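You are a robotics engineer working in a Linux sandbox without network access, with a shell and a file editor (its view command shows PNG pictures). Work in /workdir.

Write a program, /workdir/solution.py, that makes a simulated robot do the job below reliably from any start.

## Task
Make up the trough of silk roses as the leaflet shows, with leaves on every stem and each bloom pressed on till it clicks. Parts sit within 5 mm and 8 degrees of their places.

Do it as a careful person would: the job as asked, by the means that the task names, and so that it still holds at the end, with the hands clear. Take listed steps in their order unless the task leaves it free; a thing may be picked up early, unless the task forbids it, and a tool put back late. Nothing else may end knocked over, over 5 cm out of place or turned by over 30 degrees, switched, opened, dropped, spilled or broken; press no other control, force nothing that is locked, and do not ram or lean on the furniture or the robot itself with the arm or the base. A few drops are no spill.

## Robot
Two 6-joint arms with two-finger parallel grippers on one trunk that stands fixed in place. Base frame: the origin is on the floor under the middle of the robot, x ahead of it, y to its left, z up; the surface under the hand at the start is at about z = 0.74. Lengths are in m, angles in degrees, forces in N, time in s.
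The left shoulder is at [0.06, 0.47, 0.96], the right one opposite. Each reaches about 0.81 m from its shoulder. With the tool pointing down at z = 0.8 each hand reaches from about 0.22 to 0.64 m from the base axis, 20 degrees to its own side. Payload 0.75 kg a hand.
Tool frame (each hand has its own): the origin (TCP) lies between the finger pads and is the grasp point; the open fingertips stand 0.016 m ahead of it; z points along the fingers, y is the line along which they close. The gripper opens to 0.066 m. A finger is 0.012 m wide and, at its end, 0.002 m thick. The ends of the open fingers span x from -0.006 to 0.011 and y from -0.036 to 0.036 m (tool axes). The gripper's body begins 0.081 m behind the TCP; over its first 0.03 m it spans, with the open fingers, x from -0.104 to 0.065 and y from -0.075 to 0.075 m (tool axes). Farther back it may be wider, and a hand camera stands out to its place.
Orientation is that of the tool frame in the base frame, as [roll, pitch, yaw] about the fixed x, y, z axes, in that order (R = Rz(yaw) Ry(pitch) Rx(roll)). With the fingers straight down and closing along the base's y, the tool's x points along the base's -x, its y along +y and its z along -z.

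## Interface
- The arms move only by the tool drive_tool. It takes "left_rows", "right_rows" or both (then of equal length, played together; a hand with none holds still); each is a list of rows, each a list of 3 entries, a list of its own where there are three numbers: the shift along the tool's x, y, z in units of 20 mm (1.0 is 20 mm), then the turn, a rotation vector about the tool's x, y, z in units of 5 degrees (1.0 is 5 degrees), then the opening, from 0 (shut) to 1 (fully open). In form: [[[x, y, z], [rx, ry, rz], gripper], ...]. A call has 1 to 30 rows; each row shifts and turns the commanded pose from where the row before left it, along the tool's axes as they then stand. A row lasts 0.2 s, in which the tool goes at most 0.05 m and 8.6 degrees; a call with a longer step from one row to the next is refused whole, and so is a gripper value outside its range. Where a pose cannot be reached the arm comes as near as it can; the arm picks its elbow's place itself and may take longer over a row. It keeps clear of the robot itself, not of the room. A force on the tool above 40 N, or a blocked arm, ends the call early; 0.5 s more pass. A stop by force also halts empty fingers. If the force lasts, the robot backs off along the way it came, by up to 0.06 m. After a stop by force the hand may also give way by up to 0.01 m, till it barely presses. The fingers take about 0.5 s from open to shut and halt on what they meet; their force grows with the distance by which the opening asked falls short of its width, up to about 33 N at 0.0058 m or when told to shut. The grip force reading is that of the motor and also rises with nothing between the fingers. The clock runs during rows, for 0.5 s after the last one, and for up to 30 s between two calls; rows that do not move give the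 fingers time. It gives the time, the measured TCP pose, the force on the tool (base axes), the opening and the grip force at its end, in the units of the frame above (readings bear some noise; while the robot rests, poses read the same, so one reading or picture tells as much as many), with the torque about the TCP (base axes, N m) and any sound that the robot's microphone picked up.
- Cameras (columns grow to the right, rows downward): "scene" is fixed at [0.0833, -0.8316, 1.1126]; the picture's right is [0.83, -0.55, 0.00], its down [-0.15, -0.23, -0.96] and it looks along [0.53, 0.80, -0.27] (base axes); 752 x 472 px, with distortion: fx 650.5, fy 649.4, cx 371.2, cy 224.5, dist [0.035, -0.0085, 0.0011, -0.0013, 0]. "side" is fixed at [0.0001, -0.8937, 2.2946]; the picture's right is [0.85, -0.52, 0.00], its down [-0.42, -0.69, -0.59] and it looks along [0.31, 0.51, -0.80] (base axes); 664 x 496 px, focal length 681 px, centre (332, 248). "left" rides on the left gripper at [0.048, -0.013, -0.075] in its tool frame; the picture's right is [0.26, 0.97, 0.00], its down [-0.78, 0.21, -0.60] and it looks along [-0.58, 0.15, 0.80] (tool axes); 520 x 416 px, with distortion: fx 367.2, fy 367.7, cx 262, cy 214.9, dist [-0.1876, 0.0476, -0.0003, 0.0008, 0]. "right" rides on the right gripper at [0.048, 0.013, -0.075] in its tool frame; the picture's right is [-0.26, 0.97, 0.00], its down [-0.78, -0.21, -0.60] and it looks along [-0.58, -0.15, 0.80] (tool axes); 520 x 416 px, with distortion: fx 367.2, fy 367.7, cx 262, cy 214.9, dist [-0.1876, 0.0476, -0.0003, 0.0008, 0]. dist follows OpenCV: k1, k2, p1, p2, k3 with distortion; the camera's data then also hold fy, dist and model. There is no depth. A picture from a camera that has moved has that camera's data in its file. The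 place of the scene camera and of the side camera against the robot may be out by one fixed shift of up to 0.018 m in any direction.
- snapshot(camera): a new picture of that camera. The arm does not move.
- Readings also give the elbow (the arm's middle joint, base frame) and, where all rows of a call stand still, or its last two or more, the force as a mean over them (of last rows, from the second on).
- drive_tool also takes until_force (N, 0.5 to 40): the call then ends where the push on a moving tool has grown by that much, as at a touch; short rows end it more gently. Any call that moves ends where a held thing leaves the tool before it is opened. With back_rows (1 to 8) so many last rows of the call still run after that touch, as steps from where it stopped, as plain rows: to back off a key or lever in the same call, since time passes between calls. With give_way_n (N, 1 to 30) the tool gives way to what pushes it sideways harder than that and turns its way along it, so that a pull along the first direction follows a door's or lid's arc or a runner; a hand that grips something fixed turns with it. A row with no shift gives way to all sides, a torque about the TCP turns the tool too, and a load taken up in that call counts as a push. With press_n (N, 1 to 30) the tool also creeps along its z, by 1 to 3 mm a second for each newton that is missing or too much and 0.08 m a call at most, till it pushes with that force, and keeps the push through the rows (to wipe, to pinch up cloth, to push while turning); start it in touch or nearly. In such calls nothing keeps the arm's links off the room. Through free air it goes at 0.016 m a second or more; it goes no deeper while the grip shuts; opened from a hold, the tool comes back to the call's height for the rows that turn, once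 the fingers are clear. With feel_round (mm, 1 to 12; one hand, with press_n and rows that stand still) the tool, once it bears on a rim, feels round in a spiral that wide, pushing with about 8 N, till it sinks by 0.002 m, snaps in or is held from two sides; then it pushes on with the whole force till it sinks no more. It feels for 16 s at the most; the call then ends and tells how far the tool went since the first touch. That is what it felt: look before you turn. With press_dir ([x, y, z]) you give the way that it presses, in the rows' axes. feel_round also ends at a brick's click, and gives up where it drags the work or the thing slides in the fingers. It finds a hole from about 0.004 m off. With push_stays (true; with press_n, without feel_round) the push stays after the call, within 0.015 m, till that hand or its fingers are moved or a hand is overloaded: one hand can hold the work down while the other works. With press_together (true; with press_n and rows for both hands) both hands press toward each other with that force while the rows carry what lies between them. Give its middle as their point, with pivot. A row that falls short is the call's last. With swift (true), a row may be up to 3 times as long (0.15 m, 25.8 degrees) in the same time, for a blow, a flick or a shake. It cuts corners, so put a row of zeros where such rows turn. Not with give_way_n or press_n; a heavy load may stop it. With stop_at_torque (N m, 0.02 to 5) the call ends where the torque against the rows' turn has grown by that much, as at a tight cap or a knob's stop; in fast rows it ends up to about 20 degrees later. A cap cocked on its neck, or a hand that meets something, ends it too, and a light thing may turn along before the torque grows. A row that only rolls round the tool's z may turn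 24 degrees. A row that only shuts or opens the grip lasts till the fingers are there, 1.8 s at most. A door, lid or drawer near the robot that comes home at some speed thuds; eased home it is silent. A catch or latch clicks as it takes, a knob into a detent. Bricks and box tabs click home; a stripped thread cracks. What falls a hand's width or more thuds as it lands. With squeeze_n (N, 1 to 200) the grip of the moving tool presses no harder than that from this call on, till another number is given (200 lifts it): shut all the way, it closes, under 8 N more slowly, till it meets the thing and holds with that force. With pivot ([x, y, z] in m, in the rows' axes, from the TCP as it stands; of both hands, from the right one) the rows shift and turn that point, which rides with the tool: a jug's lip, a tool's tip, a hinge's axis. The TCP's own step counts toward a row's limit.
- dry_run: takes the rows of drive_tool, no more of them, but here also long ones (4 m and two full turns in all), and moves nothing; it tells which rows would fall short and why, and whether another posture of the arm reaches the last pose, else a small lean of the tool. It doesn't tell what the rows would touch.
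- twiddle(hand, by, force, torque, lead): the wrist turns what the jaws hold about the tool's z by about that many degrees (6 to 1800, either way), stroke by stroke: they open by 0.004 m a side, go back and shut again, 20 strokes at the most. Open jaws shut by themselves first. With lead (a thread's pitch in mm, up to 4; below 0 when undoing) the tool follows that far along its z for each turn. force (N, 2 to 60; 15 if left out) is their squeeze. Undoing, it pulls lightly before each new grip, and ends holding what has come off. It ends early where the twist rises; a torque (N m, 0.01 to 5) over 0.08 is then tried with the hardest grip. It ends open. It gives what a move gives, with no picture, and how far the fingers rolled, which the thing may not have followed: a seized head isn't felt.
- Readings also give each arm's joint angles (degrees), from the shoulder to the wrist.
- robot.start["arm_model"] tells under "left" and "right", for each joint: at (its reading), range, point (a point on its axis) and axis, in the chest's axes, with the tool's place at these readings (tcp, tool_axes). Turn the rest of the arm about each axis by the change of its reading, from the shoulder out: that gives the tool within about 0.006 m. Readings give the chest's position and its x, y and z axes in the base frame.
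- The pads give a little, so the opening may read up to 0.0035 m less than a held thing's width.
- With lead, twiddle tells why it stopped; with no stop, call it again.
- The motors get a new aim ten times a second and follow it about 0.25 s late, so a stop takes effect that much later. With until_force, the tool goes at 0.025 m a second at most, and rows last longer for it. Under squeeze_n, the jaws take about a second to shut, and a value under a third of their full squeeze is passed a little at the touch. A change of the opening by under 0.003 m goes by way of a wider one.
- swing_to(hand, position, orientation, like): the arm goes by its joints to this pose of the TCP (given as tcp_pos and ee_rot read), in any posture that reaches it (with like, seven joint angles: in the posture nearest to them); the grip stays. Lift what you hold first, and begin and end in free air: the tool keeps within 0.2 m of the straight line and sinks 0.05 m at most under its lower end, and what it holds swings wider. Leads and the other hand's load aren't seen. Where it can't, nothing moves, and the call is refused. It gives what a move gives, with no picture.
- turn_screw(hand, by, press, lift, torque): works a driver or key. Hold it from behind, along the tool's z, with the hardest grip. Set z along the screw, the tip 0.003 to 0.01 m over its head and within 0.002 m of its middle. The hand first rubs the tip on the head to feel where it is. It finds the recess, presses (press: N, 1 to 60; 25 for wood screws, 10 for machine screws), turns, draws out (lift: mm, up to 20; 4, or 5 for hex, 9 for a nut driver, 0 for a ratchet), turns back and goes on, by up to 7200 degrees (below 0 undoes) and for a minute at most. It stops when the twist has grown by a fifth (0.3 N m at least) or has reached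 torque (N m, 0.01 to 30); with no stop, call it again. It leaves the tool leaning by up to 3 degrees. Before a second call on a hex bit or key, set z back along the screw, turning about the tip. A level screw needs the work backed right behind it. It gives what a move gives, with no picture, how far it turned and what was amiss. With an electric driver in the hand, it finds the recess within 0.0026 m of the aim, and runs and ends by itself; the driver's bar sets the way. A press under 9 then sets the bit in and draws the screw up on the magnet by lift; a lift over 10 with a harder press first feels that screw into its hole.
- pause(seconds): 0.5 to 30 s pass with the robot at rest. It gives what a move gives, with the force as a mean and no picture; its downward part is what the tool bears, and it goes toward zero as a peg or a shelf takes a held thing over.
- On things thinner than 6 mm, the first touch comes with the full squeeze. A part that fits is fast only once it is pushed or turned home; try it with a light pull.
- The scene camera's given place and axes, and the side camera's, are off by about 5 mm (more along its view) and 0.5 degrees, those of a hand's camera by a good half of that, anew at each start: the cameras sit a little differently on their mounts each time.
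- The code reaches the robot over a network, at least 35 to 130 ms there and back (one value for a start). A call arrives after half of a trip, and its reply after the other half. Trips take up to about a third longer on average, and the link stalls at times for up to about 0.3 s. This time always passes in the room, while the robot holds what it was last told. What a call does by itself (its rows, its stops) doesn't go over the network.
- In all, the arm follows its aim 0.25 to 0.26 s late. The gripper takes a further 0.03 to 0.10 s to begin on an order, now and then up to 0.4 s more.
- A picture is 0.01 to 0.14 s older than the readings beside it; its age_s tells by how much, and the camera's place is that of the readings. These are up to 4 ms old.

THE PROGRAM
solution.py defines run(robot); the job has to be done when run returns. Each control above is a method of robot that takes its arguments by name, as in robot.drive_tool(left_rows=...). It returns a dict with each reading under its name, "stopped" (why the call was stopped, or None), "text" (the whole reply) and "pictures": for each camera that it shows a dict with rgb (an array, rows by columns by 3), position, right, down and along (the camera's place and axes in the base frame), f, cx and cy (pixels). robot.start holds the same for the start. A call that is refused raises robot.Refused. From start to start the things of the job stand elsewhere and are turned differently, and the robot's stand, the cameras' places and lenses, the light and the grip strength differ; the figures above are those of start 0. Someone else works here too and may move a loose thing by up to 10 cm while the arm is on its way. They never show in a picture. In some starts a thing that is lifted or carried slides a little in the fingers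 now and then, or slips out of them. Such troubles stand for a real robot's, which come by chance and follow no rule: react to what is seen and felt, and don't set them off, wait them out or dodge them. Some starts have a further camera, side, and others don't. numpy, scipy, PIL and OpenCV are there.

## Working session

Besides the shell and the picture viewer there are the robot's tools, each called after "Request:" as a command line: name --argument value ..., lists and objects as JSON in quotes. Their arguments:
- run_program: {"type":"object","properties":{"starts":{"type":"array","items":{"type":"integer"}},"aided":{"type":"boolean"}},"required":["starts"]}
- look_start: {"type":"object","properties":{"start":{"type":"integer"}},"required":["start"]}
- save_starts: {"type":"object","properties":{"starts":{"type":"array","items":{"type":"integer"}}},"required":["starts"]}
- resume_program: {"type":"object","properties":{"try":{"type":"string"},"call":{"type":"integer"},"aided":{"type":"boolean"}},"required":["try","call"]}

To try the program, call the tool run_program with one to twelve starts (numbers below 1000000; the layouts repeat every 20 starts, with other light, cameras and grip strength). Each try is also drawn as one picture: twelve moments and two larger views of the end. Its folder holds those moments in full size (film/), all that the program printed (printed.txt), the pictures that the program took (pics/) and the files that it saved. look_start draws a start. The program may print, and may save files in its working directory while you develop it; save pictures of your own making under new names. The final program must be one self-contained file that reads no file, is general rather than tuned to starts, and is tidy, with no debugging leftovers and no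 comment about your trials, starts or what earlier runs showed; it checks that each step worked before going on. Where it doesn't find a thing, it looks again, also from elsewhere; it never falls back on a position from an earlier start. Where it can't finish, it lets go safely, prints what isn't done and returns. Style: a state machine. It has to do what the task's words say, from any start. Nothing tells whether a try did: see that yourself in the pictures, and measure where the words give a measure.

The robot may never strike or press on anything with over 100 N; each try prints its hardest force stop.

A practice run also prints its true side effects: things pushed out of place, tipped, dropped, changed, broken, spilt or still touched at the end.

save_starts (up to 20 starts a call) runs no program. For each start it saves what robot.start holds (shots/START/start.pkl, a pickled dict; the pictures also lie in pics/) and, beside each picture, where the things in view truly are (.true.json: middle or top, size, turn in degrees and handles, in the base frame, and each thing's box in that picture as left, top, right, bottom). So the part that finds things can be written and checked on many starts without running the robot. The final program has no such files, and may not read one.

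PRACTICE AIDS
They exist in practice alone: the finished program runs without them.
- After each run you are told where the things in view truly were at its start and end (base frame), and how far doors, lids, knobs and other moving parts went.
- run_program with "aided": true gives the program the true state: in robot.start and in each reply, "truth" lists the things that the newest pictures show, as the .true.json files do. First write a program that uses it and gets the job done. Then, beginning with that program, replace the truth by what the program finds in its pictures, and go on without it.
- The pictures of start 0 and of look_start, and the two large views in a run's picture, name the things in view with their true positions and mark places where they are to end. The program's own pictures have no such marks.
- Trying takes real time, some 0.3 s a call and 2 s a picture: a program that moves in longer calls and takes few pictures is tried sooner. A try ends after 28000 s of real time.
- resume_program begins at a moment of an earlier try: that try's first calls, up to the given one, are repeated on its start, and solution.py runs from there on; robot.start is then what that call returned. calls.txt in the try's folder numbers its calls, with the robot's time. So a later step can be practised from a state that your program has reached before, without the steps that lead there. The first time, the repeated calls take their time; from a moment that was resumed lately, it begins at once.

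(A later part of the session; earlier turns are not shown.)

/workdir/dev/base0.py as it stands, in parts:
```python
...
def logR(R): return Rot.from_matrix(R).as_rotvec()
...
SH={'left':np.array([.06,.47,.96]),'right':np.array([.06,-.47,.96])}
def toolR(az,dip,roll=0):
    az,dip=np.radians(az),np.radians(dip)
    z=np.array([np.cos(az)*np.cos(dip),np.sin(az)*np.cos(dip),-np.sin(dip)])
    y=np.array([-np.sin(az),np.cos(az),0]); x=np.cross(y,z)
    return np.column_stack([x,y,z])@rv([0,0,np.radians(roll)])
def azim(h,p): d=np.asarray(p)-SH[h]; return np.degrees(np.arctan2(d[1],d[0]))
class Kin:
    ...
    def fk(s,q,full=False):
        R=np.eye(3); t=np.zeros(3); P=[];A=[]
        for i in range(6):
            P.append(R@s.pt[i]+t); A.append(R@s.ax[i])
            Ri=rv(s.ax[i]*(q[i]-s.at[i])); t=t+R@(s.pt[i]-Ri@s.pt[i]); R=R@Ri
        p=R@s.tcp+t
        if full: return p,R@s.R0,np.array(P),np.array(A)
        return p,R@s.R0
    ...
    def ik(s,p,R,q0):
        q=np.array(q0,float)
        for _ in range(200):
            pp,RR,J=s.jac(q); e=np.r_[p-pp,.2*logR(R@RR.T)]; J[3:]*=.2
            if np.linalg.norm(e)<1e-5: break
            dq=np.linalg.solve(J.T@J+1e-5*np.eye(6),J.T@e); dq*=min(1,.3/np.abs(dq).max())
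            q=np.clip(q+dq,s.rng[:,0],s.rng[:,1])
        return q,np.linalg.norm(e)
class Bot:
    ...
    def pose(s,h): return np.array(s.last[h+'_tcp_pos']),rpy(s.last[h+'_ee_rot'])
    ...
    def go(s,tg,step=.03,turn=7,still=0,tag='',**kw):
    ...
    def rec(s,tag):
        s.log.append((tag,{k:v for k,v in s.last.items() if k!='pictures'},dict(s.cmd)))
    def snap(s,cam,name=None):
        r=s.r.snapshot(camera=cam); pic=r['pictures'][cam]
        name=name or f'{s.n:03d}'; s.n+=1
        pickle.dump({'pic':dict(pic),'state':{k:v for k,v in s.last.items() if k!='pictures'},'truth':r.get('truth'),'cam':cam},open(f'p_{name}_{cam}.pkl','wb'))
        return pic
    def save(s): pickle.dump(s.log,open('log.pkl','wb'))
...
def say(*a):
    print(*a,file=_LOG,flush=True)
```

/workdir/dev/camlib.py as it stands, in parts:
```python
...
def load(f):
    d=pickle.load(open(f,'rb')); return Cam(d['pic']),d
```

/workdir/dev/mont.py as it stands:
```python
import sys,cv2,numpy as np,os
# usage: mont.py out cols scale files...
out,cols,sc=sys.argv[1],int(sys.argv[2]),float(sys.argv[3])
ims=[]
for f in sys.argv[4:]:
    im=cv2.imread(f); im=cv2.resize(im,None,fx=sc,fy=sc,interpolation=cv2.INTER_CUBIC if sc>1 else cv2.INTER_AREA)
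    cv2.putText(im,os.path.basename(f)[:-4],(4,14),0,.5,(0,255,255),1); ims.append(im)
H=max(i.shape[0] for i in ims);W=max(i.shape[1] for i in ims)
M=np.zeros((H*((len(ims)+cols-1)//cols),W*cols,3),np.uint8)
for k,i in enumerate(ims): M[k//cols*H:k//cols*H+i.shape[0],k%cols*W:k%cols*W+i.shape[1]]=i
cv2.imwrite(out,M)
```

```bash
cd /workdir; rm -rf runs/003_* runs/004_*/pics; cat > dev/e4.py <<'EOF'
def qfit(b,h):
    k=b.kin[h]; q0=b.q(h); q=q0.copy(); p,R=b.pose(h); el=np.array(b.last[h+'_elbow'])
    for _ in range(3):
        pp,RR,P,A=k.fk(q,True); J=np.vstack([np.cross(A,pp-P).T,A.T]); Je=np.cross(A,P[2]-P).T*[1,1,0,0,0,0]
        M=np.vstack([J[:3]/1e-4,J[3:]/6e-4,Je/1e-4,np.eye(6)/6e-4]); r=np.r_[(p-pp)/1e-4,logR(R@RR.T)/6e-4,(el-P[2])/1e-4,(q0-q)/6e-4]
        q=q+np.linalg.lstsq(M,r,rcond=None)[0]
    return q
def swing(b,h,p,R):
    b.last=b.r.swing_to(hand=h,position=list(map(float,p)),orientation=list(map(float,Rot.from_matrix(R).as_euler('xyz',degrees=True)))); b.cmd[h]=(np.array(p),R); b.rec('swing')
    pp,RR=b.pose(h); say('swing',h,b.last['t'],(pp-p)*1e3,np.degrees(logR(RR@R.T)),b.last['stopped'],b.last[h+'_joint angles'],b.last['text'].split('\n')[-1])
def run(robot):
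    b=Bot(robot); rng=np.random.default_rng(0)
    swing(b,'left',[.26,.30,1.0],toolR(0,110)); swing(b,'right',[.26,-.30,1.0],toolR(0,110))
    for g in(1,.75,.5,.25,.1,0):
        b.grip={h:g for h in SH}; b.go(dict(b.cmd),still=4,tag='g')
        for h in SH: b.snap(h,f'g{int(g*100):03d}')
    b.grip={'left':1,'right':.2}
    swing(b,'right',[.40,-.08,.98],toolR(0,60)); swing(b,'left',[.37,.10,1.03],toolR(-85,55))
    b.snap('left','side1'); b.grip['right']=1; b.go(dict(b.cmd),still=4); b.snap('left','side2')
    D=np.radians([.2,1.1,.5,.4,.45,.5]); data=[]
    P={'left':np.array([.50,.15,.95]),'right':np.array([.55,-.12,.93])}
    for h in SH: swing(b,h,P[h],toolR(azim(h,P[h]),52))
    for k in range(30):
        T={h:(P[h]+rng.normal(size=3)*[.002,.002,.004]*(3 if k%3==0 else 1),toolR(azim(h,P[h]),52)) for h in SH}
        qs={h:b.kin[h].ik(*T[h],b.q(h))[0] for h in SH}; prev={h:np.zeros(6) for h in SH}; qc={}
        for it in range(4):
            tg={}; q={h:qfit(b,h) for h in SH}
            for h in SH:
                e=qs[h]-q[h]; s=np.sign(e)*(np.abs(e)>np.radians([.015,.04,.04,.2,.06,.3]))
                new=qs[h]+s*D*.85
                if it: new=np.where((s==prev[h])&(s!=0),qc[h]+e,new)
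                qc[h]=new; prev[h]=s; tg[h]=b.kin[h].fk(new)
            b.go(tg,still=1 if k<15 else 0)
            for h in SH: data.append((h,k,it,qs[h],q[h],qc[h],qfit(b,h),b.pose(h)[0]-T[h][0],b.last[h+'_wrist_force'],b.last[h+'_moment']))
    pickle.dump(data,open('fr.pkl','wb'))
    for h in SH: swing(b,h,*b.pose(h))
    b.save()
EOF
cat dev/base0.py dev/e4.py > solution.py
```

```text
(no output)
```

Request:
run_program --starts '[0,1]'

```text
start 0: the program ran to its end; ended at 146 s after 149 calls; force stops 0; side effects: none; picture: runs/005_start0/film.png
truly, at the start (base frame, m): stoneware trough middle [0.58, 0.01, 0.778], turned -90.0 degrees; green stem holder middle [0.46, 0.01, 0.776], turned -90.0 degrees; short stem middle [0.55, 0.343, 0.822], turned -90.0 degrees; leaf whorl middle [0.47, 0.405, 0.758], turned -90.0 degrees; medium stem middle [0.552, 0.416, 0.838], turned -90.0 degrees; leaf whorl middle [0.47, 0.33, 0.758], turned -73.0 degrees; long stem middle [0.618, 0.415, 0.853], turned -90.0 degrees; leaf whorl middle [0.47, 0.255, 0.758], turned -56.0 degrees; long stem middle [0.621, 0.271, 0.852], turned -90.0 degrees; leaf whorl middle [0.44, -0.235, 0.758], turned -39.0 degrees; medium stem middle [0.622, 0.344, 0.838], turned -90.0 degrees; leaf whorl middle [0.44, -0.31, 0.758], turned -22.0 degrees; short stem middle [0.55, 0.271, 0.822], turned -90.0 degrees; leaf whorl middle [0.44, -0.385, 0.758], turned -5.0 degrees; cream rose bloom middle [0.621, -0.235, 0.782], turned -90.0 degrees; red rose bloom middle [0.536, -0.388, 0.782], turned -40.0 degrees
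truly, at the end (base frame, m): stoneware trough middle [0.58, 0.01, 0.778], turned -90.0 degrees; green stem holder middle [0.46, 0.01, 0.776], turned -90.0 degrees; short stem middle [0.55, 0.343, 0.822], turned -90.0 degrees; leaf whorl middle [0.47, 0.405, 0.758], turned -90.0 degrees; medium stem middle [0.552, 0.416, 0.838], turned -90.0 degrees; leaf whorl middle [0.47, 0.33, 0.758], turned -73.0 degrees; long stem middle [0.618, 0.415, 0.853], turned -90.0 degrees; leaf whorl middle [0.47, 0.255, 0.758], turned -56.0 degrees; long stem middle [0.621, 0.271, 0.852], turned -90.0 degrees; leaf whorl middle [0.44, -0.235, 0.758], turned -39.0 degrees; medium stem middle [0.622, 0.344, 0.838], turned -90.0 degrees; leaf whorl middle [0.44, -0.31, 0.758], turned -22.0 degrees; short stem middle [0.55, 0.271, 0.822], turned -90.0 degrees; leaf whorl middle [0.44, -0.385, 0.758], turned -5.0 degrees; cream rose bloom middle [0.621, -0.235, 0.782], turned -90.0 degrees; red rose bloom middle [0.536, -0.388, 0.782], turned -40.0 degrees

start 1: the program ran to its end; ended at 137 s after 149 calls; force stops 0; side effects: none; picture: runs/005_start1/film.png
truly, at the start (base frame, m): stoneware trough middle [0.58, 0.01, 0.778], turned -90.0 degrees; green stem holder middle [0.46, 0.01, 0.776], turned -90.0 degrees; short stem middle [0.55, 0.343, 0.822], turned -90.0 degrees; leaf whorl middle [0.47, 0.405, 0.758], turned -90.0 degrees; medium stem middle [0.552, 0.416, 0.838], turned -90.0 degrees; leaf whorl middle [0.47, 0.33, 0.758], turned -73.0 degrees; long stem middle [0.618, 0.415, 0.853], turned -90.0 degrees; leaf whorl middle [0.47, 0.255, 0.758], turned -56.0 degrees; long stem middle [0.621, 0.271, 0.852], turned -90.0 degrees;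 leaf whorl middle [0.44, -0.235, 0.758], turned -39.0 degrees; medium stem middle [0.622, 0.344, 0.838], turned -90.0 degrees; leaf whorl middle [0.44, -0.31, 0.758], turned -22.0 degrees; short stem middle [0.55, 0.271, 0.822], turned -90.0 degrees; leaf whorl middle [0.44, -0.385, 0.758], turned -5.0 degrees; cream rose bloom middle [0.621, -0.235, 0.782], turned -90.0 degrees; red rose bloom middle [0.536, -0.388, 0.782], turned -40.0 degrees
truly, at the end (base frame, m): stoneware trough middle [0.58, 0.01, 0.778], turned -90.0 degrees; green stem holder middle [0.46, 0.01, 0.776], turned -90.0 degrees; short stem middle [0.55, 0.343, 0.822], turned -90.0 degrees; leaf whorl middle [0.47, 0.405, 0.758], turned -90.0 degrees; medium stem middle [0.552, 0.416, 0.838], turned -90.0 degrees; leaf whorl middle [0.47, 0.33, 0.758], turned -73.0 degrees; long stem middle [0.618, 0.415, 0.853], turned -90.0 degrees; leaf whorl middle [0.47, 0.255, 0.758], turned -56.0 degrees; long stem middle [0.621, 0.271, 0.852], turned -90.0 degrees; leaf whorl middle [0.44, -0.235, 0.758], turned -39.0 degrees; medium stem middle [0.622, 0.344, 0.838], turned -90.0 degrees; leaf whorl middle [0.44, -0.31, 0.758], turned -22.0 degrees; short stem middle [0.55, 0.271, 0.822], turned -90.0 degrees; leaf whorl middle [0.44, -0.385, 0.758], turned -5.0 degrees; cream rose bloom middle [0.621, -0.235, 0.782], turned -90.0 degrees; red rose bloom middle [0.536, -0.388, 0.782], turned -40.0 degrees
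```

```bash
cd /workdir; grep swing runs/005_start0/log.txt | cut -c1-230; python3 dev/mont.py tmp/a.png 4 0.75 $(ls runs/005_start0/pics/*_left.png | tail -n +2); python3 - <<'EOF'
import pickle,numpy as np
np.set_printoptions(precision=2,suppress=True,linewidth=170)
for st in(0,1):
    d=pickle.load(open(f'/workdir/runs/005_start{st}/fr.pkl','rb'))
    for h in('left','right'):
        print(st,h,'rms err by iter',[np.sqrt(np.mean([(x[7]*1e3)**2 for x in d if x[0]==h and x[2]==it],0)).round(2).tolist() for it in range(4)])
        X=[x for x in d if x[0]==h]; mv=np.degrees([x[6]-x[4] for x in X]); off=np.degrees([x[5]-x[6] for x in X])
        print('    ',' | '.join(f'{np.mean(off[mv[:,j]>.12,j]):.2f}({np.std(off[mv[:,j]>.12,j]):.2f}) {np.mean(off[mv[:,j]<-.12,j]):.2f}({np.std(off[mv[:,j]<-.12,j]):.2f})' for j in range(6)))
EOF
```

```text
swing left 1.1 [ 4.4 -0.3 -6.7] [ 0.7493  0.6013 -0.0776] None [32.2, -4.4, 0.0, 110.5, 10.2, 91.9, 30.9] chest axes: [[1.0, 0.0, 0.0], [0.0, 1.0, 0.0], [0.0, 0.0, 1.0]]
swing right 3.2 [ 0.5  0.4 -7.4] [-1.3014  1.5068 -0.1039] None [32.5, -4.3, 0.0, 110.7, 10.3, 92.6, 31.5] chest axes: [[1.0, 0.0, 0.0], [0.0, 1.0, 0.0], [0.0, 0.0, 1.0]]
swing right 17.4 [-2.7 -5.1 -6.9] [-0.9622  1.2974 -0.2392] None [58.1, 21.5, 0.0, 81.8, -27.6, 64.2, 67.5] chest axes: [[1.0, 0.0, 0.0], [0.0, 1.0, 0.0], [0.0, 0.0, 1.0]]
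swing left 19.4 [-1.7  4.4 -8.1] [1.3004 1.1187 0.1237] None [40.3, 8.0, 0.0, 93.6, 28.4, 57.1, -55.5] chest axes: [[1.0, 0.0, 0.0], [0.0, 1.0, 0.0], [0.0, 0.0, 1.0]]
swing left 23.2 [-1.2 -1.1 -2.2] [ 0.2897  0.5313 -0.2338] None [36.2, 17.7, 0.0, 96.1, 0.2, 28.9, -0.2] chest axes: [[1.0, 0.0, 0.0], [0.0, 1.0, 0.0], [0.0, 0.0, 1.0]]
swing right 24.9 [-2.6 -0.2 -3.9] [-0.5171  0.8596  0.1232] None [35.6, 29.4, 0.0, 81.4, 0.0, 32.2, 0.0] chest axes: [[1.0, 0.0, 0.0], [0.0, 1.0, 0.0], [0.0, 0.0, 1.0]]
swing left 145.1 [-0.5  0.2 -2.5] [ 0.1755  0.2433 -0.    ] None [35.8, 18.3, 0.0, 96.4, 0.4, 28.0, -0.4] chest axes: [[1.0, 0.0, 0.0], [0.0, 1.0, 0.0], [0.0, 0.0, 1.0]]
swing right 145.9 [-0.5 -0.3 -2.9] [-0.1759  0.243  -0.    ] None [34.8, 29.5, 0.0, 82.6, 1.0, 30.7, -1.8] chest axes: [[1.0, 0.0, 0.0], [0.0, 1.0, 0.0], [0.0, 0.0, 1.0]]
0 left rms err by iter [[1.86, 1.75, 11.51], [1.39, 1.39, 8.51], [0.88, 0.85, 3.78], [1.1, 1.05, 4.05]]
     0.15(0.13) -0.08(0.09) | -0.25(0.11) -2.38(0.16) | 0.12(0.19) -0.76(0.20) | 0.04(0.31) 0.02(0.44) | -0.02(0.25) -0.34(0.20) | 0.02(0.49) -0.01(0.39)
0 right rms err by iter [[1.98, 2.22, 13.54], [1.59, 1.42, 9.42], [1.26, 1.02, 6.6], [1.22, 1.39, 6.05]]
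     0.26(0.08) -0.09(0.10) | -0.25(0.25) -2.81(0.15) | -0.08(0.27) -0.67(0.30) | 0.02(0.30) -0.06(0.26) | 0.11(0.28) -0.24(0.24) | 0.21(0.34) 0.12(0.36)
1 left rms err by iter [[2.3, 1.9, 12.54], [1.84, 1.43, 9.09], [1.35, 0.86, 4.41], [1.66, 1.31, 3.88]]
     0.13(0.10) -0.10(0.14) | -0.14(0.10) -2.31(0.10) | -0.13(0.19) -0.86(0.20) | -0.12(0.37) -0.08(0.41) | 0.12(0.25) -0.26(0.20) | 0.12(0.51) 0.13(0.44)
1 right rms err by iter [[2.36, 1.82, 14.14], [2.05, 1.41, 10.61], [0.91, 0.79, 6.0], [1.12, 1.03, 3.88]]
     0.15(0.07) -0.07(0.07) | -0.30(0.46) -2.77(0.26) | 0.02(0.16) -0.90(0.20) | -0.12(0.30) -0.19(0.29) | 0.04(0.22) -0.26(0.15) | 0.21(0.35) 0.20(0.31)
```

View /workdir/tmp/a.png

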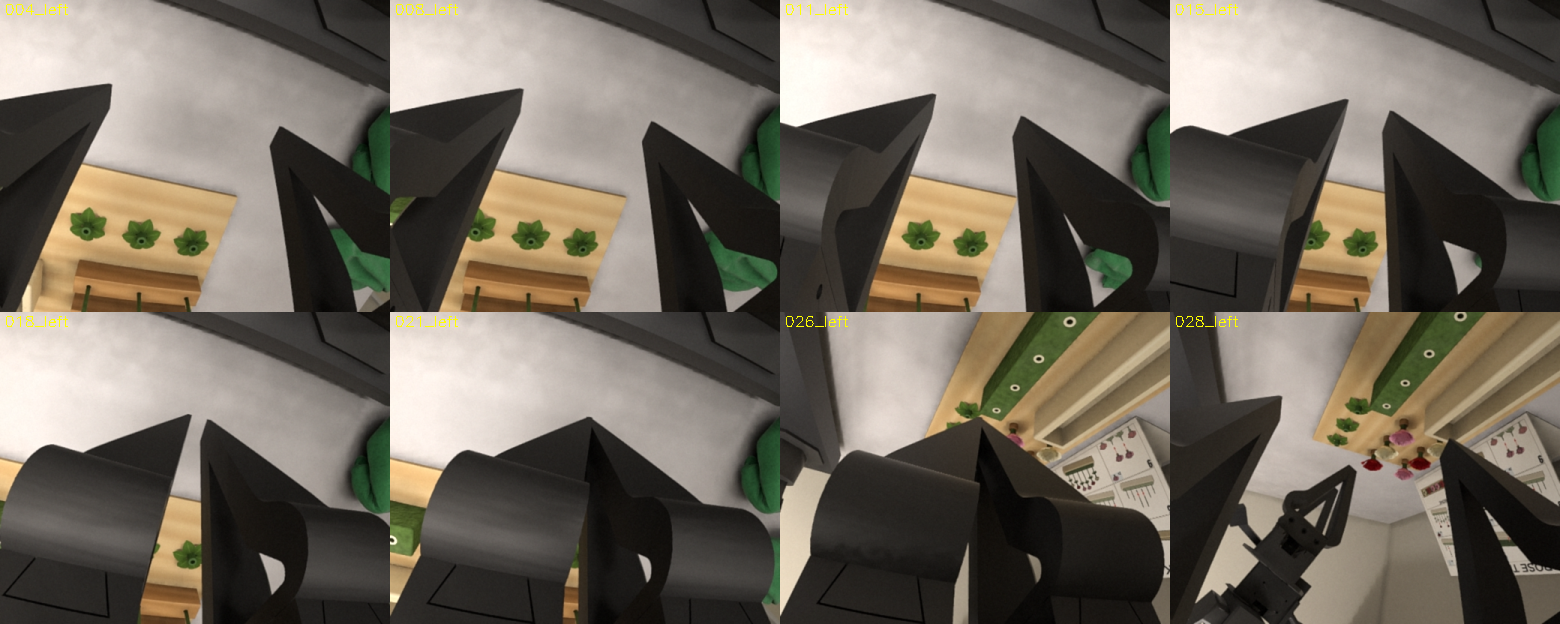

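```bash
cd /workdir; ls; ls dev runs; cat dev/base0.py; cat dev/e4.py
```

```text
dev
pics
runs
shots
solution.py
start0
tmp
dev:
D.json
a2.py
a3.py
base0.py
cal2.py
cal3.py
cal4.py
cal5.py
calfit.py
camlib.py
e1.py
e2.py
e3.py
e4.py
fr1.py
mont.py

runs:
002_start0
004_start0
004_start1
004_start2
004_start3
005_start0
005_start1
import time, pickle, os
import numpy as np, cv2
from scipy.spatial.transform import Rotation as Rot
np.set_printoptions(precision=4, suppress=True, linewidth=160)
def rpy(a): return Rot.from_euler('xyz', a, degrees=True).as_matrix()
def rv(v): return Rot.from_rotvec(v).as_matrix()
def logR(R): return Rot.from_matrix(R).as_rotvec()
def unit(v): v=np.asarray(v,float); return v/np.linalg.norm(v)
SH={'left':np.array([.06,.47,.96]),'right':np.array([.06,-.47,.96])}
def toolR(az,dip,roll=0):
    az,dip=np.radians(az),np.radians(dip)
    z=np.array([np.cos(az)*np.cos(dip),np.sin(az)*np.cos(dip),-np.sin(dip)])
    y=np.array([-np.sin(az),np.cos(az),0]); x=np.cross(y,z)
    return np.column_stack([x,y,z])@rv([0,0,np.radians(roll)])
def azim(h,p): d=np.asarray(p)-SH[h]; return np.degrees(np.arctan2(d[1],d[0]))
class Kin:
    def __init__(s,start,h):
        m=start['arm_model'][h]; idx=[0,1,3,4,5,6]; c=np.array(start['chest position'])
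        s.at=np.radians(np.array(m['at'])[idx]); s.rng=np.radians(np.array(m['range'])[idx])
        s.pt=np.array(m['point'])[idx]+c; s.ax=np.array([unit(a) for a in np.array(m['axis'])[idx]])
        s.tcp=np.array(m['tcp'])+c; u,_,vt=np.linalg.svd(np.array(m['tool_axes']).T); s.R0=u@vt
    def fk(s,q,full=False):
        R=np.eye(3); t=np.zeros(3); P=[];A=[]
        for i in range(6):
            P.append(R@s.pt[i]+t); A.append(R@s.ax[i])
            Ri=rv(s.ax[i]*(q[i]-s.at[i])); t=t+R@(s.pt[i]-Ri@s.pt[i]); R=R@Ri
        p=R@s.tcp+t
        if full: return p,R@s.R0,np.array(P),np.array(A)
        return p,R@s.R0
    def jac(s,q):
        p,R,P,A=s.fk(q,True); return p,R,np.vstack([np.cross(A,p-P).T,A.T])
    def ik(s,p,R,q0):
        q=np.array(q0,float)
        for _ in range(200):
            pp,RR,J=s.jac(q); e=np.r_[p-pp,.2*logR(R@RR.T)]; J[3:]*=.2
            if np.linalg.norm(e)<1e-5: break
            dq=np.linalg.solve(J.T@J+1e-5*np.eye(6),J.T@e); dq*=min(1,.3/np.abs(dq).max())
            q=np.clip(q+dq,s.rng[:,0],s.rng[:,1])
        return q,np.linalg.norm(e)
class Bot:
    def __init__(s,robot):
        s.r=robot; s.last=robot.start; s.log=[]; s.n=0
        s.cmd={h:s.pose(h) for h in SH}; s.grip={h:1.0 for h in SH}
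        s.kin={h:Kin(robot.start,h) for h in SH}
    def pose(s,h): return np.array(s.last[h+'_tcp_pos']),rpy(s.last[h+'_ee_rot'])
    def q(s,h): return np.radians(np.array(s.last[h+'_joint angles'])[[0,1,3,4,5,6]])
    def rows(s,h,p,R,n,g):
        p0,R0=s.cmd[h]; w=logR(R0.T@R)/n; out=[]; Rk=R0
        for k in range(n):
            out.append([list(map(float,Rk.T@(p-p0)/n/.02)),list(map(float,np.degrees(w)/5)),float(g)]); Rk=Rk@rv(w)
        return out
    def go(s,tg,step=.03,turn=7,still=0,tag='',**kw):
        n=1
        for h,(p,R) in tg.items():
            p0,R0=s.cmd[h]; n=max(n,int(np.ceil(np.linalg.norm(p-p0)/step)),int(np.ceil(np.degrees(np.linalg.norm(logR(R0.T@R)))/turn)))
        rows={h+'_rows':s.rows(h,np.array(p),R,n,s.grip[h])+[[[0,0,0],[0,0,0],s.grip[h]]]*still for h,(p,R) in tg.items()}
        for k in range(0,n+still,30):
            t0=time.time(); s.last=s.r.drive_tool(**{a:b[k:k+30] for a,b in rows.items()},**kw)
        for h,(p,R) in tg.items(): s.cmd[h]=(np.array(p),R)
        s.rec(tag)
        for h in tg:
            pp,RR=s.pose(h); say(f"{tag} t={s.last['t']} {h} at {pp} err {(pp-s.cmd[h][0])*1000} rot {np.degrees(logR(RR@s.cmd[h][1].T))} F {s.last[h+'_wrist_force']} w {s.last[h+'_gripper_width']} q {s.last[h+'_joint angles']} stop {s.last['stopped']}")
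        return s.last
    def rec(s,tag):
        s.log.append((tag,{k:v for k,v in s.last.items() if k!='pictures'},dict(s.cmd)))
    def snap(s,cam,name=None):
        r=s.r.snapshot(camera=cam); pic=r['pictures'][cam]
        name=name or f'{s.n:03d}'; s.n+=1
        pickle.dump({'pic':dict(pic),'state':{k:v for k,v in s.last.items() if k!='pictures'},'truth':r.get('truth'),'cam':cam},open(f'p_{name}_{cam}.pkl','wb'))
        return pic
    def save(s): pickle.dump(s.log,open('log.pkl','wb'))
_LOG=open('log.txt','w') if __name__!='base0' else None
def say(*a):
    print(*a,file=_LOG,flush=True)
def qfit(b,h):
    k=b.kin[h]; q0=b.q(h); q=q0.copy(); p,R=b.pose(h); el=np.array(b.last[h+'_elbow'])
    for _ in range(3):
        pp,RR,P,A=k.fk(q,True); J=np.vstack([np.cross(A,pp-P).T,A.T]); Je=np.cross(A,P[2]-P).T*[1,1,0,0,0,0]
        M=np.vstack([J[:3]/1e-4,J[3:]/6e-4,Je/1e-4,np.eye(6)/6e-4]); r=np.r_[(p-pp)/1e-4,logR(R@RR.T)/6e-4,(el-P[2])/1e-4,(q0-q)/6e-4]
        q=q+np.linalg.lstsq(M,r,rcond=None)[0]
    return q
def swing(b,h,p,R):
    b.last=b.r.swing_to(hand=h,position=list(map(float,p)),orientation=list(map(float,Rot.from_matrix(R).as_euler('xyz',degrees=True)))); b.cmd[h]=(np.array(p),R); b.rec('swing')
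    pp,RR=b.pose(h); say('swing',h,b.last['t'],(pp-p)*1e3,np.degrees(logR(RR@R.T)),b.last['stopped'],b.last[h+'_joint angles'],b.last['text'].split('\n')[-1])
def run(robot):
    b=Bot(robot); rng=np.random.default_rng(0)
    swing(b,'left',[.26,.30,1.0],toolR(0,110)); swing(b,'right',[.26,-.30,1.0],toolR(0,110))
    for g in(1,.75,.5,.25,.1,0):
        b.grip={h:g for h in SH}; b.go(dict(b.cmd),still=4,tag='g')
        for h in SH: b.snap(h,f'g{int(g*100):03d}')
    b.grip={'left':1,'right':.2}
    swing(b,'right',[.40,-.08,.98],toolR(0,60)); swing(b,'left',[.37,.10,1.03],toolR(-85,55))
    b.snap('left','side1'); b.grip['right']=1; b.go(dict(b.cmd),still=4); b.snap('left','side2')
    D=np.radians([.2,1.1,.5,.4,.45,.5]); data=[]
    P={'left':np.array([.50,.15,.95]),'right':np.array([.55,-.12,.93])}
    for h in SH: swing(b,h,P[h],toolR(azim(h,P[h]),52))
    for k in range(30):
        T={h:(P[h]+rng.normal(size=3)*[.002,.002,.004]*(3 if k%3==0 else 1),toolR(azim(h,P[h]),52)) for h in SH}
        qs={h:b.kin[h].ik(*T[h],b.q(h))[0] for h in SH}; prev={h:np.zeros(6) for h in SH}; qc={}
        for it in range(4):
            tg={}; q={h:qfit(b,h) for h in SH}
            for h in SH:
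                e=qs[h]-q[h]; s=np.sign(e)*(np.abs(e)>np.radians([.015,.04,.04,.2,.06,.3]))
                new=qs[h]+s*D*.85
                if it: new=np.where((s==prev[h])&(s!=0),qc[h]+e,new)
                qc[h]=new; prev[h]=s; tg[h]=b.kin[h].fk(new)
            b.go(tg,still=1 if k<15 else 0)
            for h in SH: data.append((h,k,it,qs[h],q[h],qc[h],qfit(b,h),b.pose(h)[0]-T[h][0],b.last[h+'_wrist_force'],b.last[h+'_moment']))
    pickle.dump(data,open('fr.pkl','wb'))
    for h in SH: swing(b,h,*b.pose(h))
    b.save()
```

```bash
cd /workdir; cat dev/camlib.py dev/mont.py dev/D.json; cat dev/calfit.py; cat dev/cal5.py
```

```text
import numpy as np, cv2, pickle
from scipy.spatial.transform import Rotation as Rot
np.set_printoptions(precision=4, suppress=True, linewidth=160)
class Cam:
    def __init__(s,pic):
        s.rgb=pic['rgb']; s.p=np.array(pic['position'],float)
        u,_,vt=np.linalg.svd(np.column_stack([pic['right'],pic['down'],pic['along']])); s.R=u@vt
        s.K=np.array([[pic['f'],0,pic['cx']],[0,pic.get('fy',pic['f']),pic['cy']],[0,0,1.]]); s.d=np.array(pic.get('dist',np.zeros(5)),float)
    def proj(s,P,p=None,R=None):
        p=s.p if p is None else p; R=s.R if R is None else R
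        X=(np.atleast_2d(P)-p)@R
        return cv2.projectPoints(X,np.zeros(3),np.zeros(3),s.K,s.d)[0][:,0]
    def ray(s,uv):
        n=cv2.undistortPointsIter(np.array(uv,float).reshape(-1,1,2),s.K,s.d,None,None,(3,50,1e-9))[:,0] if hasattr(cv2,'undistortPointsIter') else cv2.undistortPoints(np.array(uv,float).reshape(-1,1,2),s.K,s.d)[:,0]
        d=np.c_[n,np.ones(len(n))]@s.R.T; return d/np.linalg.norm(d,axis=1,keepdims=True)
def load(f):
    d=pickle.load(open(f,'rb')); return Cam(d['pic']),d
import sys,cv2,numpy as np,os
# usage: mont.py out cols scale files...
out,cols,sc=sys.argv[1],int(sys.argv[2]),float(sys.argv[3])
ims=[]
for f in sys.argv[4:]:
    im=cv2.imread(f); im=cv2.resize(im,None,fx=sc,fy=sc,interpolation=cv2.INTER_CUBIC if sc>1 else cv2.INTER_AREA)
    cv2.putText(im,os.path.basename(f)[:-4],(4,14),0,.5,(0,255,255),1); ims.append(im)
H=max(i.shape[0] for i in ims);W=max(i.shape[1] for i in ims)
M=np.zeros((H*((len(ims)+cols-1)//cols),W*cols,3),np.uint8)
for k,i in enumerate(ims): M[k//cols*H:k//cols*H+i.shape[0],k%cols*W:k%cols*W+i.shape[1]]=i
cv2.imwrite(out,M)
{"bx0": 0.39, "bx1": 0.6845128172156176, "by0": -0.4293791386010557, "by1": 0.448950063315568, "tl": 0.17600931634057945, "tw": 0.021126308117468105, "tz": 0.8070115193801414, "hl": 0.17430645768615297, "hw": 0.01887082100612815, "pitch": 0.05991976257838161, "hz": 0.8031237623622816, "wz": 0.767, "sx0": 3.5637884544425e-05, "sy0": 5.491180109008003e-05, "bx_0": 0.0001440647132035423, "by_0": -0.00014569421272345718, "sx1": -4.279988670978316e-05, "sy1": -2.9158470902338707e-05, "bx_1": 0.0004250922794246318, "by_1": -1.3116554417611504e-05, "sx2": -0.0007927229144716011, "sy2": 0.0007752980169027478, "bx_2": -7.502998767904631e-05, "by_2": -0.00015636266681711894, "sx3": -0.0005778946468893347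, "sy3": 0.0006138869461167476, "bx_3": -0.00016118580645814668, "by_3": 2.2422445120769504e-05, "sx4": 1.4776519658908413e-06, "sy4": 8.102654977904977e-05, "bx_4": -2.8448124174075777e-06, "by_4": -7.596575414030663e-05, "sx5": -0.0006331421048637025, "sy5": 4.667977983000657e-05, "bx_5": -0.00011200595497157129, "by_5": -3.9796219215936775e-05}import sys; sys.path.insert(0,'/workdir/dev')
from camlib import *
from base0 import Kin,rpy,rv,logR,unit
from scipy.optimize import least_squares
from scipy.ndimage import map_coordinates
def proj(c,X,p,R):
    x=(X-p)@R; z=np.maximum(x[:,2],1e-3); a=x[:,0]/z; b=x[:,1]/z; r2=a*a+b*b; k1,k2,p1,p2,_=c.d; f=1+k1*r2+k2*r2*r2
    u=np.c_[(a*f+2*p1*a*b+p2*(r2+2*a*a))*c.K[0,0]+c.K[0,2],(b*f+p1*(r2+2*b*b)+2*p2*a*b)*c.K[1,1]+c.K[1,2]]
    return u
# dims
D0=dict(bx0=.39,bx1=.665,by0=-.43,by1=.45,tl=.178,tw=.023,tz=.807,hl=.175,hw=.02,pitch=.058,hz=.804,wz=.767)
STEMS=[(.55,.343,.892),(.55,.271,.892),(.552,.416,.922),(.622,.344,.922),(.618,.415,.952),(.621,.271,.952)]
BASE=[(.55,.343),(.55,.271),(.55,.415),(.62,.343),(.62,.415),(.62,.271)]
WH=[(.47,.405),(.47,.33),(.47,.255),(.44,-.235),(.44,-.31),(.44,-.385)]
BOX=[((.546,-.178,.749),(.614,.198,.807)),((.44,-.165,.749),(.48,.185,.804)),((.535,.24,.749),(.565,.445,.79)),((.605,.24,.749),(.635,.445,.79))]
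def segs(D):
    S=[]
    def rect(x0,x1,y0,y1,z,kind):
        P=np.array([[x0,y0,z],[x1,y0,z],[x1,y1,z],[x0,y1,z]]); C=P.mean(0)
        for i in range(4): 
            m=(P[i]+P[(i+1)%4])/2; S.append((P[i],P[(i+1)%4],unit(m-C),kind))
    rect(.58-D['tw'],.58+D['tw'],.01-D['tl'],.01+D['tl'],D['tz'],'rim')
    rect(.46-D['hw'],.46+D['hw'],.01-D['hl'],.01+D['hl'],D['hz'],'htop')
    rect(.46-D['hw'],.46+D['hw'],.01-D['hl'],.01+D['hl'],.749,'hbot')
    rect(D['bx0'],D['bx1'],D['by0'],D['by1'],.749,'board')
    for k,((x,y,z),(bx,by)) in enumerate(zip(STEMS,BASE)):
        t=np.array([2*x-bx+D.get(f'sx{k}',0),2*y-by+D.get(f'sy{k}',0),z-.012]); S.append((np.array([bx+D.get(f'bx_{k}',0),by+D.get(f'by_{k}',0),.76]),t,None,'stem'))
    return S
def pts(D):
    return np.array([[.46,.01+(k-2.5)*D['pitch'],D['hz']] for k in range(6)]+[[x,y,D['wz']] for x,y in WH])
def hidden(p,X):
    out=np.zeros(len(X),bool)
    for lo,hi in BOX:
        lo=np.array(lo)+.001; hi=np.array(hi)-.001; d=X-p; d[np.abs(d)<1e-9]=1e-9
        t0=(lo-p)/d; t1=(hi-p)/d; a=np.minimum(t0,t1).max(1); b=np.maximum(t0,t1).min(1); out|=(a<b)&(a<.995)&(b>0)
    return out
class Pic:
    def __init__(s,f):
        s.c,d=load(f); s.h=d['cam']; st=d['state']; s.f=f
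        s.tp=np.array(st[s.h+'_tcp_pos']); s.tR=rpy(st[s.h+'_ee_rot']); s.q=np.radians(np.array(st[s.h+'_joint angles'])[[0,1,3,4,5,6]])
        im=cv2.GaussianBlur(s.c.rgb.astype(np.float32),(0,0),.8); s.im=im
        L=np.log(im+12); s.g=L[...,1]-L[...,0]; s.lum=L.mean(2); s.yb=L[...,0]-L[...,2]; s.red=im[...,0]
        s.e=np.zeros(6)
    def pose(s,e=None):
        e=s.e if e is None else e; dR=rv(e[3:]); return s.tp+e[:3]+dR@(s.c.p-s.tp),dR@s.c.R
    def pr(s,X,e=None): return proj(s.c,X,*s.pose(e))
    def ok(s,X,m=4):
        p,R=s.pose(); x=(X-p)@R; u=s.pr(X); v=(x[:,2]>.03)&(np.hypot(x[:,0],x[:,1])<1.2*x[:,2])&(u[:,0]>m)&(u[:,0]<519-m)&(u[:,1]>m)&(u[:,1]<415-m)&~hidden(p,X)
        ui=np.clip(u,0,[519,415]).astype(int); return v&~s.fm[ui[:,1],ui[:,0]]
    def samples(s,D):
        out=[]; p,R=s.pose()
        for k,(a,b,n,kind) in enumerate(segs(D)):
            L=np.linalg.norm(b-a); t=np.linspace(.004/L,1-.004/L,max(5,int(L/.008))); X=a+t[:,None]*(b-a)
            if kind in('htop','board') and (p-a)@n>0: continue
            if kind=='hbot' and (p-a)@n<0: continue
            v=s.ok(X)
            if not v.any(): continue
            X=X[v]; t=t[v]; u=s.pr(X); d=s.pr(X+unit(b-a)*1e-3)-u; N=np.c_[d[:,1],-d[:,0]]; N/=np.linalg.norm(N,axis=1,keepdims=True)
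            if n is not None: N*=np.sign(((s.pr(X+n*1e-3)-u)*N).sum(1))[:,None]
            out.append((k,kind,t,X,u,N))
        return out
    def at(s,m,u): return map_coordinates(m,[u[...,1],u[...,0]],order=1,mode='nearest')
    def resp(s,kind,X,u,N):
        if kind=='stem':
            w=(.003*367/np.linalg.norm(X-s.pose()[0],axis=1)).reshape((-1,)+(1,)*(u.ndim-1))
            f=lambda o:s.at(s.lum,u+N*o); return np.minimum(f(w+1.5),f(-w-1.5))-.5*(f(w-1.5)+f(1.5-w))-0*s.at(s.g,u)
        m,sg={'rim':(s.lum,3),'htop':(s.red,.012),'hbot':(s.red,.012),'board':(s.yb,-2)}[kind]
        return sg*(s.at(m,u+N*1.2)-s.at(m,u-N*1.2))
    def coarse(s,D):
        G=cv2.GaussianBlur(np.clip((s.g-s.g0)/.1,0,1).astype(np.float32),(0,0),3); p,R=s.pose(); best=(-1e9,None)
        X=[];W=[]
        for x,y in WH:
            for r,w in((.012,1),(.034,-1)):
                for a in np.arange(8)*np.pi/4: X.append([x+r*np.cos(a),y+r*np.sin(a),.752]); W.append(w)
        for a,b,n,kind in segs(D):
            if kind=='stem':
                for t in np.linspace(.2,1,12): X.append(a+t*(b-a)); W.append(1.5)
            if kind in('htop','hbot') and ((p-a)@n>0)==(kind=='hbot'):
                for t in np.linspace(.05,.95,int(np.linalg.norm(b-a)/.015)+2):
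                    o=n*.004+np.array([0,0,.002 if kind=='htop' else 0]); X+=[a+t*(b-a)+o,a+t*(b-a)-o]; W+=[-1,1]
        X=np.array(X);W=np.array(W); v=s.ok(X,-20); X=X[v];W=W[v]
        if len(X)<10: return False
        x=(X-p)@R; g=np.radians(np.arange(-6,6.1,.5))
        for rz in np.radians(np.arange(-6,6.1,1.5)):
            for rx in g:
                for ry in g:
                    u=proj(s.c,x,np.zeros(3),rv([rx,ry,rz])); ui=np.clip(u,0,[519,415]).astype(int); sc=(G[ui[:,1],ui[:,0]]*W).sum()
                    if sc>best[0]: best=(sc,[rx,ry,rz])
        R2=R@rv(best[1]); dR=R2@s.c.R.T; s.e=np.r_[p-s.tp-dR@(s.c.p-s.tp),logR(dR)]; return True
    def measure(s,D,rng):
        s.obs=[]; o=np.arange(-rng,rng+.01,.25)
        for k,kind,t,X,u,N in s.samples(D):
            r=s.resp(kind,X,u[:,None]+N[:,None]*o[None,:,None],N[:,None]); r=cv2.GaussianBlur(r,(0,1),2,sigmaY=1e-3); i=r.argmax(1); v=(r.max(1)>.15)&(i>0)&(i<len(o)-1)
            if v.any(): s.obs.append((k,t[v],(u+N*o[i][:,None])[v],N[v]))
        s.po=[]; P=pts(D); v=s.ok(P,12); p,R=s.pose()
        for k in np.where(v)[0]:
            d=np.linalg.norm(P[k]-p); 
            if (p[2]-P[k,2])/d<.45 or d>.45: continue
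            w=.0033*367/d; m=cv2.GaussianBlur(s.lum,(0,0),w*.9)-cv2.GaussianBlur(s.lum,(0,0),w*.5); u=s.pr(P[k:k+1])[0]
            oo=np.arange(-rng,rng+.01,.2); U=u+np.stack(np.meshgrid(oo,oo),-1); r=map_coordinates(m,[U[...,1],U[...,0]],order=3 if 0 else 1,mode='nearest'); w=np.maximum(r-.7*r.max(),0)
            if r.max()>.05: s.po.append((k,(U*w[...,None]).sum((0,1))/w.sum()))
    def res(s,D,e,S=None,P=None):
        S=S or segs(D); P=pts(D) if P is None else P; r=[]; p,R=s.pose(e)
        if s.obs:
            X=np.vstack([S[k][0]+t[:,None]*(S[k][1]-S[k][0]) for k,t,u,N in s.obs]); r.append(((proj(s.c,X,p,R)-np.vstack([o[2] for o in s.obs]))*np.vstack([o[3] for o in s.obs])).sum(1))
        if s.po: r.append(2*(proj(s.c,P[[k for k,u in s.po]],p,R)-np.array([u for k,u in s.po])).ravel())
        return np.concatenate(r) if r else np.zeros(0)
    def fit(s,D,ranges=(10,6,3),e0=np.zeros(6)):
        S=segs(D);P=pts(D)
        for rng in ranges:
            s.measure(D,rng)
            o=least_squares(lambda e:np.r_[s.res(D,e,S,P),(e-e0)/[.01,.01,.01,.08,.08,.08]],s.e,loss='cauchy',f_scale=max(.7,rng/4),x_scale=[.001]*3+[.005]*3); s.e=o.x
        r=o.fun[:-6]; s.n=len(r); s.inl=(np.abs(r)<1).mean() if len(r) else 0; s.sd=np.sqrt(np.diag(np.linalg.inv(o.jac.T@o.jac)))
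    def draw(s,D):
        im=s.c.rgb[:,:,::-1].copy()
        for k,kind,t,X,u,N in s.samples(D):
            for a in u: cv2.circle(im,tuple(np.round(a).astype(int)),1,(255,0,255),-1)
        P=pts(D)
        for a in s.pr(P[s.ok(P)]) if s.ok(P).any() else []: cv2.circle(im,tuple(np.round(a).astype(int)),1,(0,255,255),-1)
        cv2.putText(im,f'{s.n} {s.inl:.2f}',(200,400),0,.7,(0,255,255),2); return im
def loadset(run,h):
    import glob
    L=[Pic(f) for f in sorted(glob.glob(f'{run}/p_*_{h}.pkl'))]
    mx=np.percentile([p.im.mean(2) for p in L],80,axis=0); fm=cv2.dilate((mx<75).astype(np.uint8),np.ones((11,11)))>0
    g0=np.percentile(np.concatenate([p.g[~fm][::50] for p in L]),60)+.07
    for p in L: p.fm=fm; p.g0=g0
    return L
if __name__=='__main__':
    ims=[]
    for h in('left','right'):
        L=loadset('runs/004_start0',h)
        for p in L[:6]:
            p.coarse(D0); p.fit(D0); ims.append(p.draw(D0)); print(h,p.e[:3]*1e3,np.degrees(p.e[3:]),p.n,p.inl)
    cv2.imwrite('tmp/a.png',np.vstack([np.hstack(ims[k:k+3]) for k in range(0,12,3)]))
from cal4 import *
import cal4
for st in range(4):
    start=pickle.load(open(f'shots/{st}/start.pkl','rb')); cal=pickle.load(open(f'tmp/cal{st}.pkl','rb'))
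    for h in cal:
        kin=Kin(start,h); R=[r for r in cal[h] if r['inl']>.85 and r['sd'][:3].max()<.0015 and np.abs(r['e'][:3]).max()<.025]; s=f'{st} {h[0]} {len(R)} '
        for names in(['off','tool','base'],['off','tool','base','grav'],['off','tool','base','len'],['off','tool','base','gain'],['off','tool','base','axes'],['off','tool','base','sin'],['off','tool','base','grav','len','axes','sin']):
            x,E,c=fit(R,kin,names); s+=f' | {np.median(np.linalg.norm(E[:,:3],axis=1))*1e3:.2f} {np.degrees(np.median(np.linalg.norm(E[:,3:],axis=1))):.2f}'
        print(s)
        x,E,c=fit(R,kin,['off','tool','base','grav']); print('     off',np.degrees(x[:6]).round(1),'tool',(x[6:9]*200).round(1),np.degrees(x[9:12]).round(1),'base',(x[12:15]*200).round(1),np.degrees(x[15:18]).round(1),'grav',np.degrees(x[18:]*.3).round(2))
```

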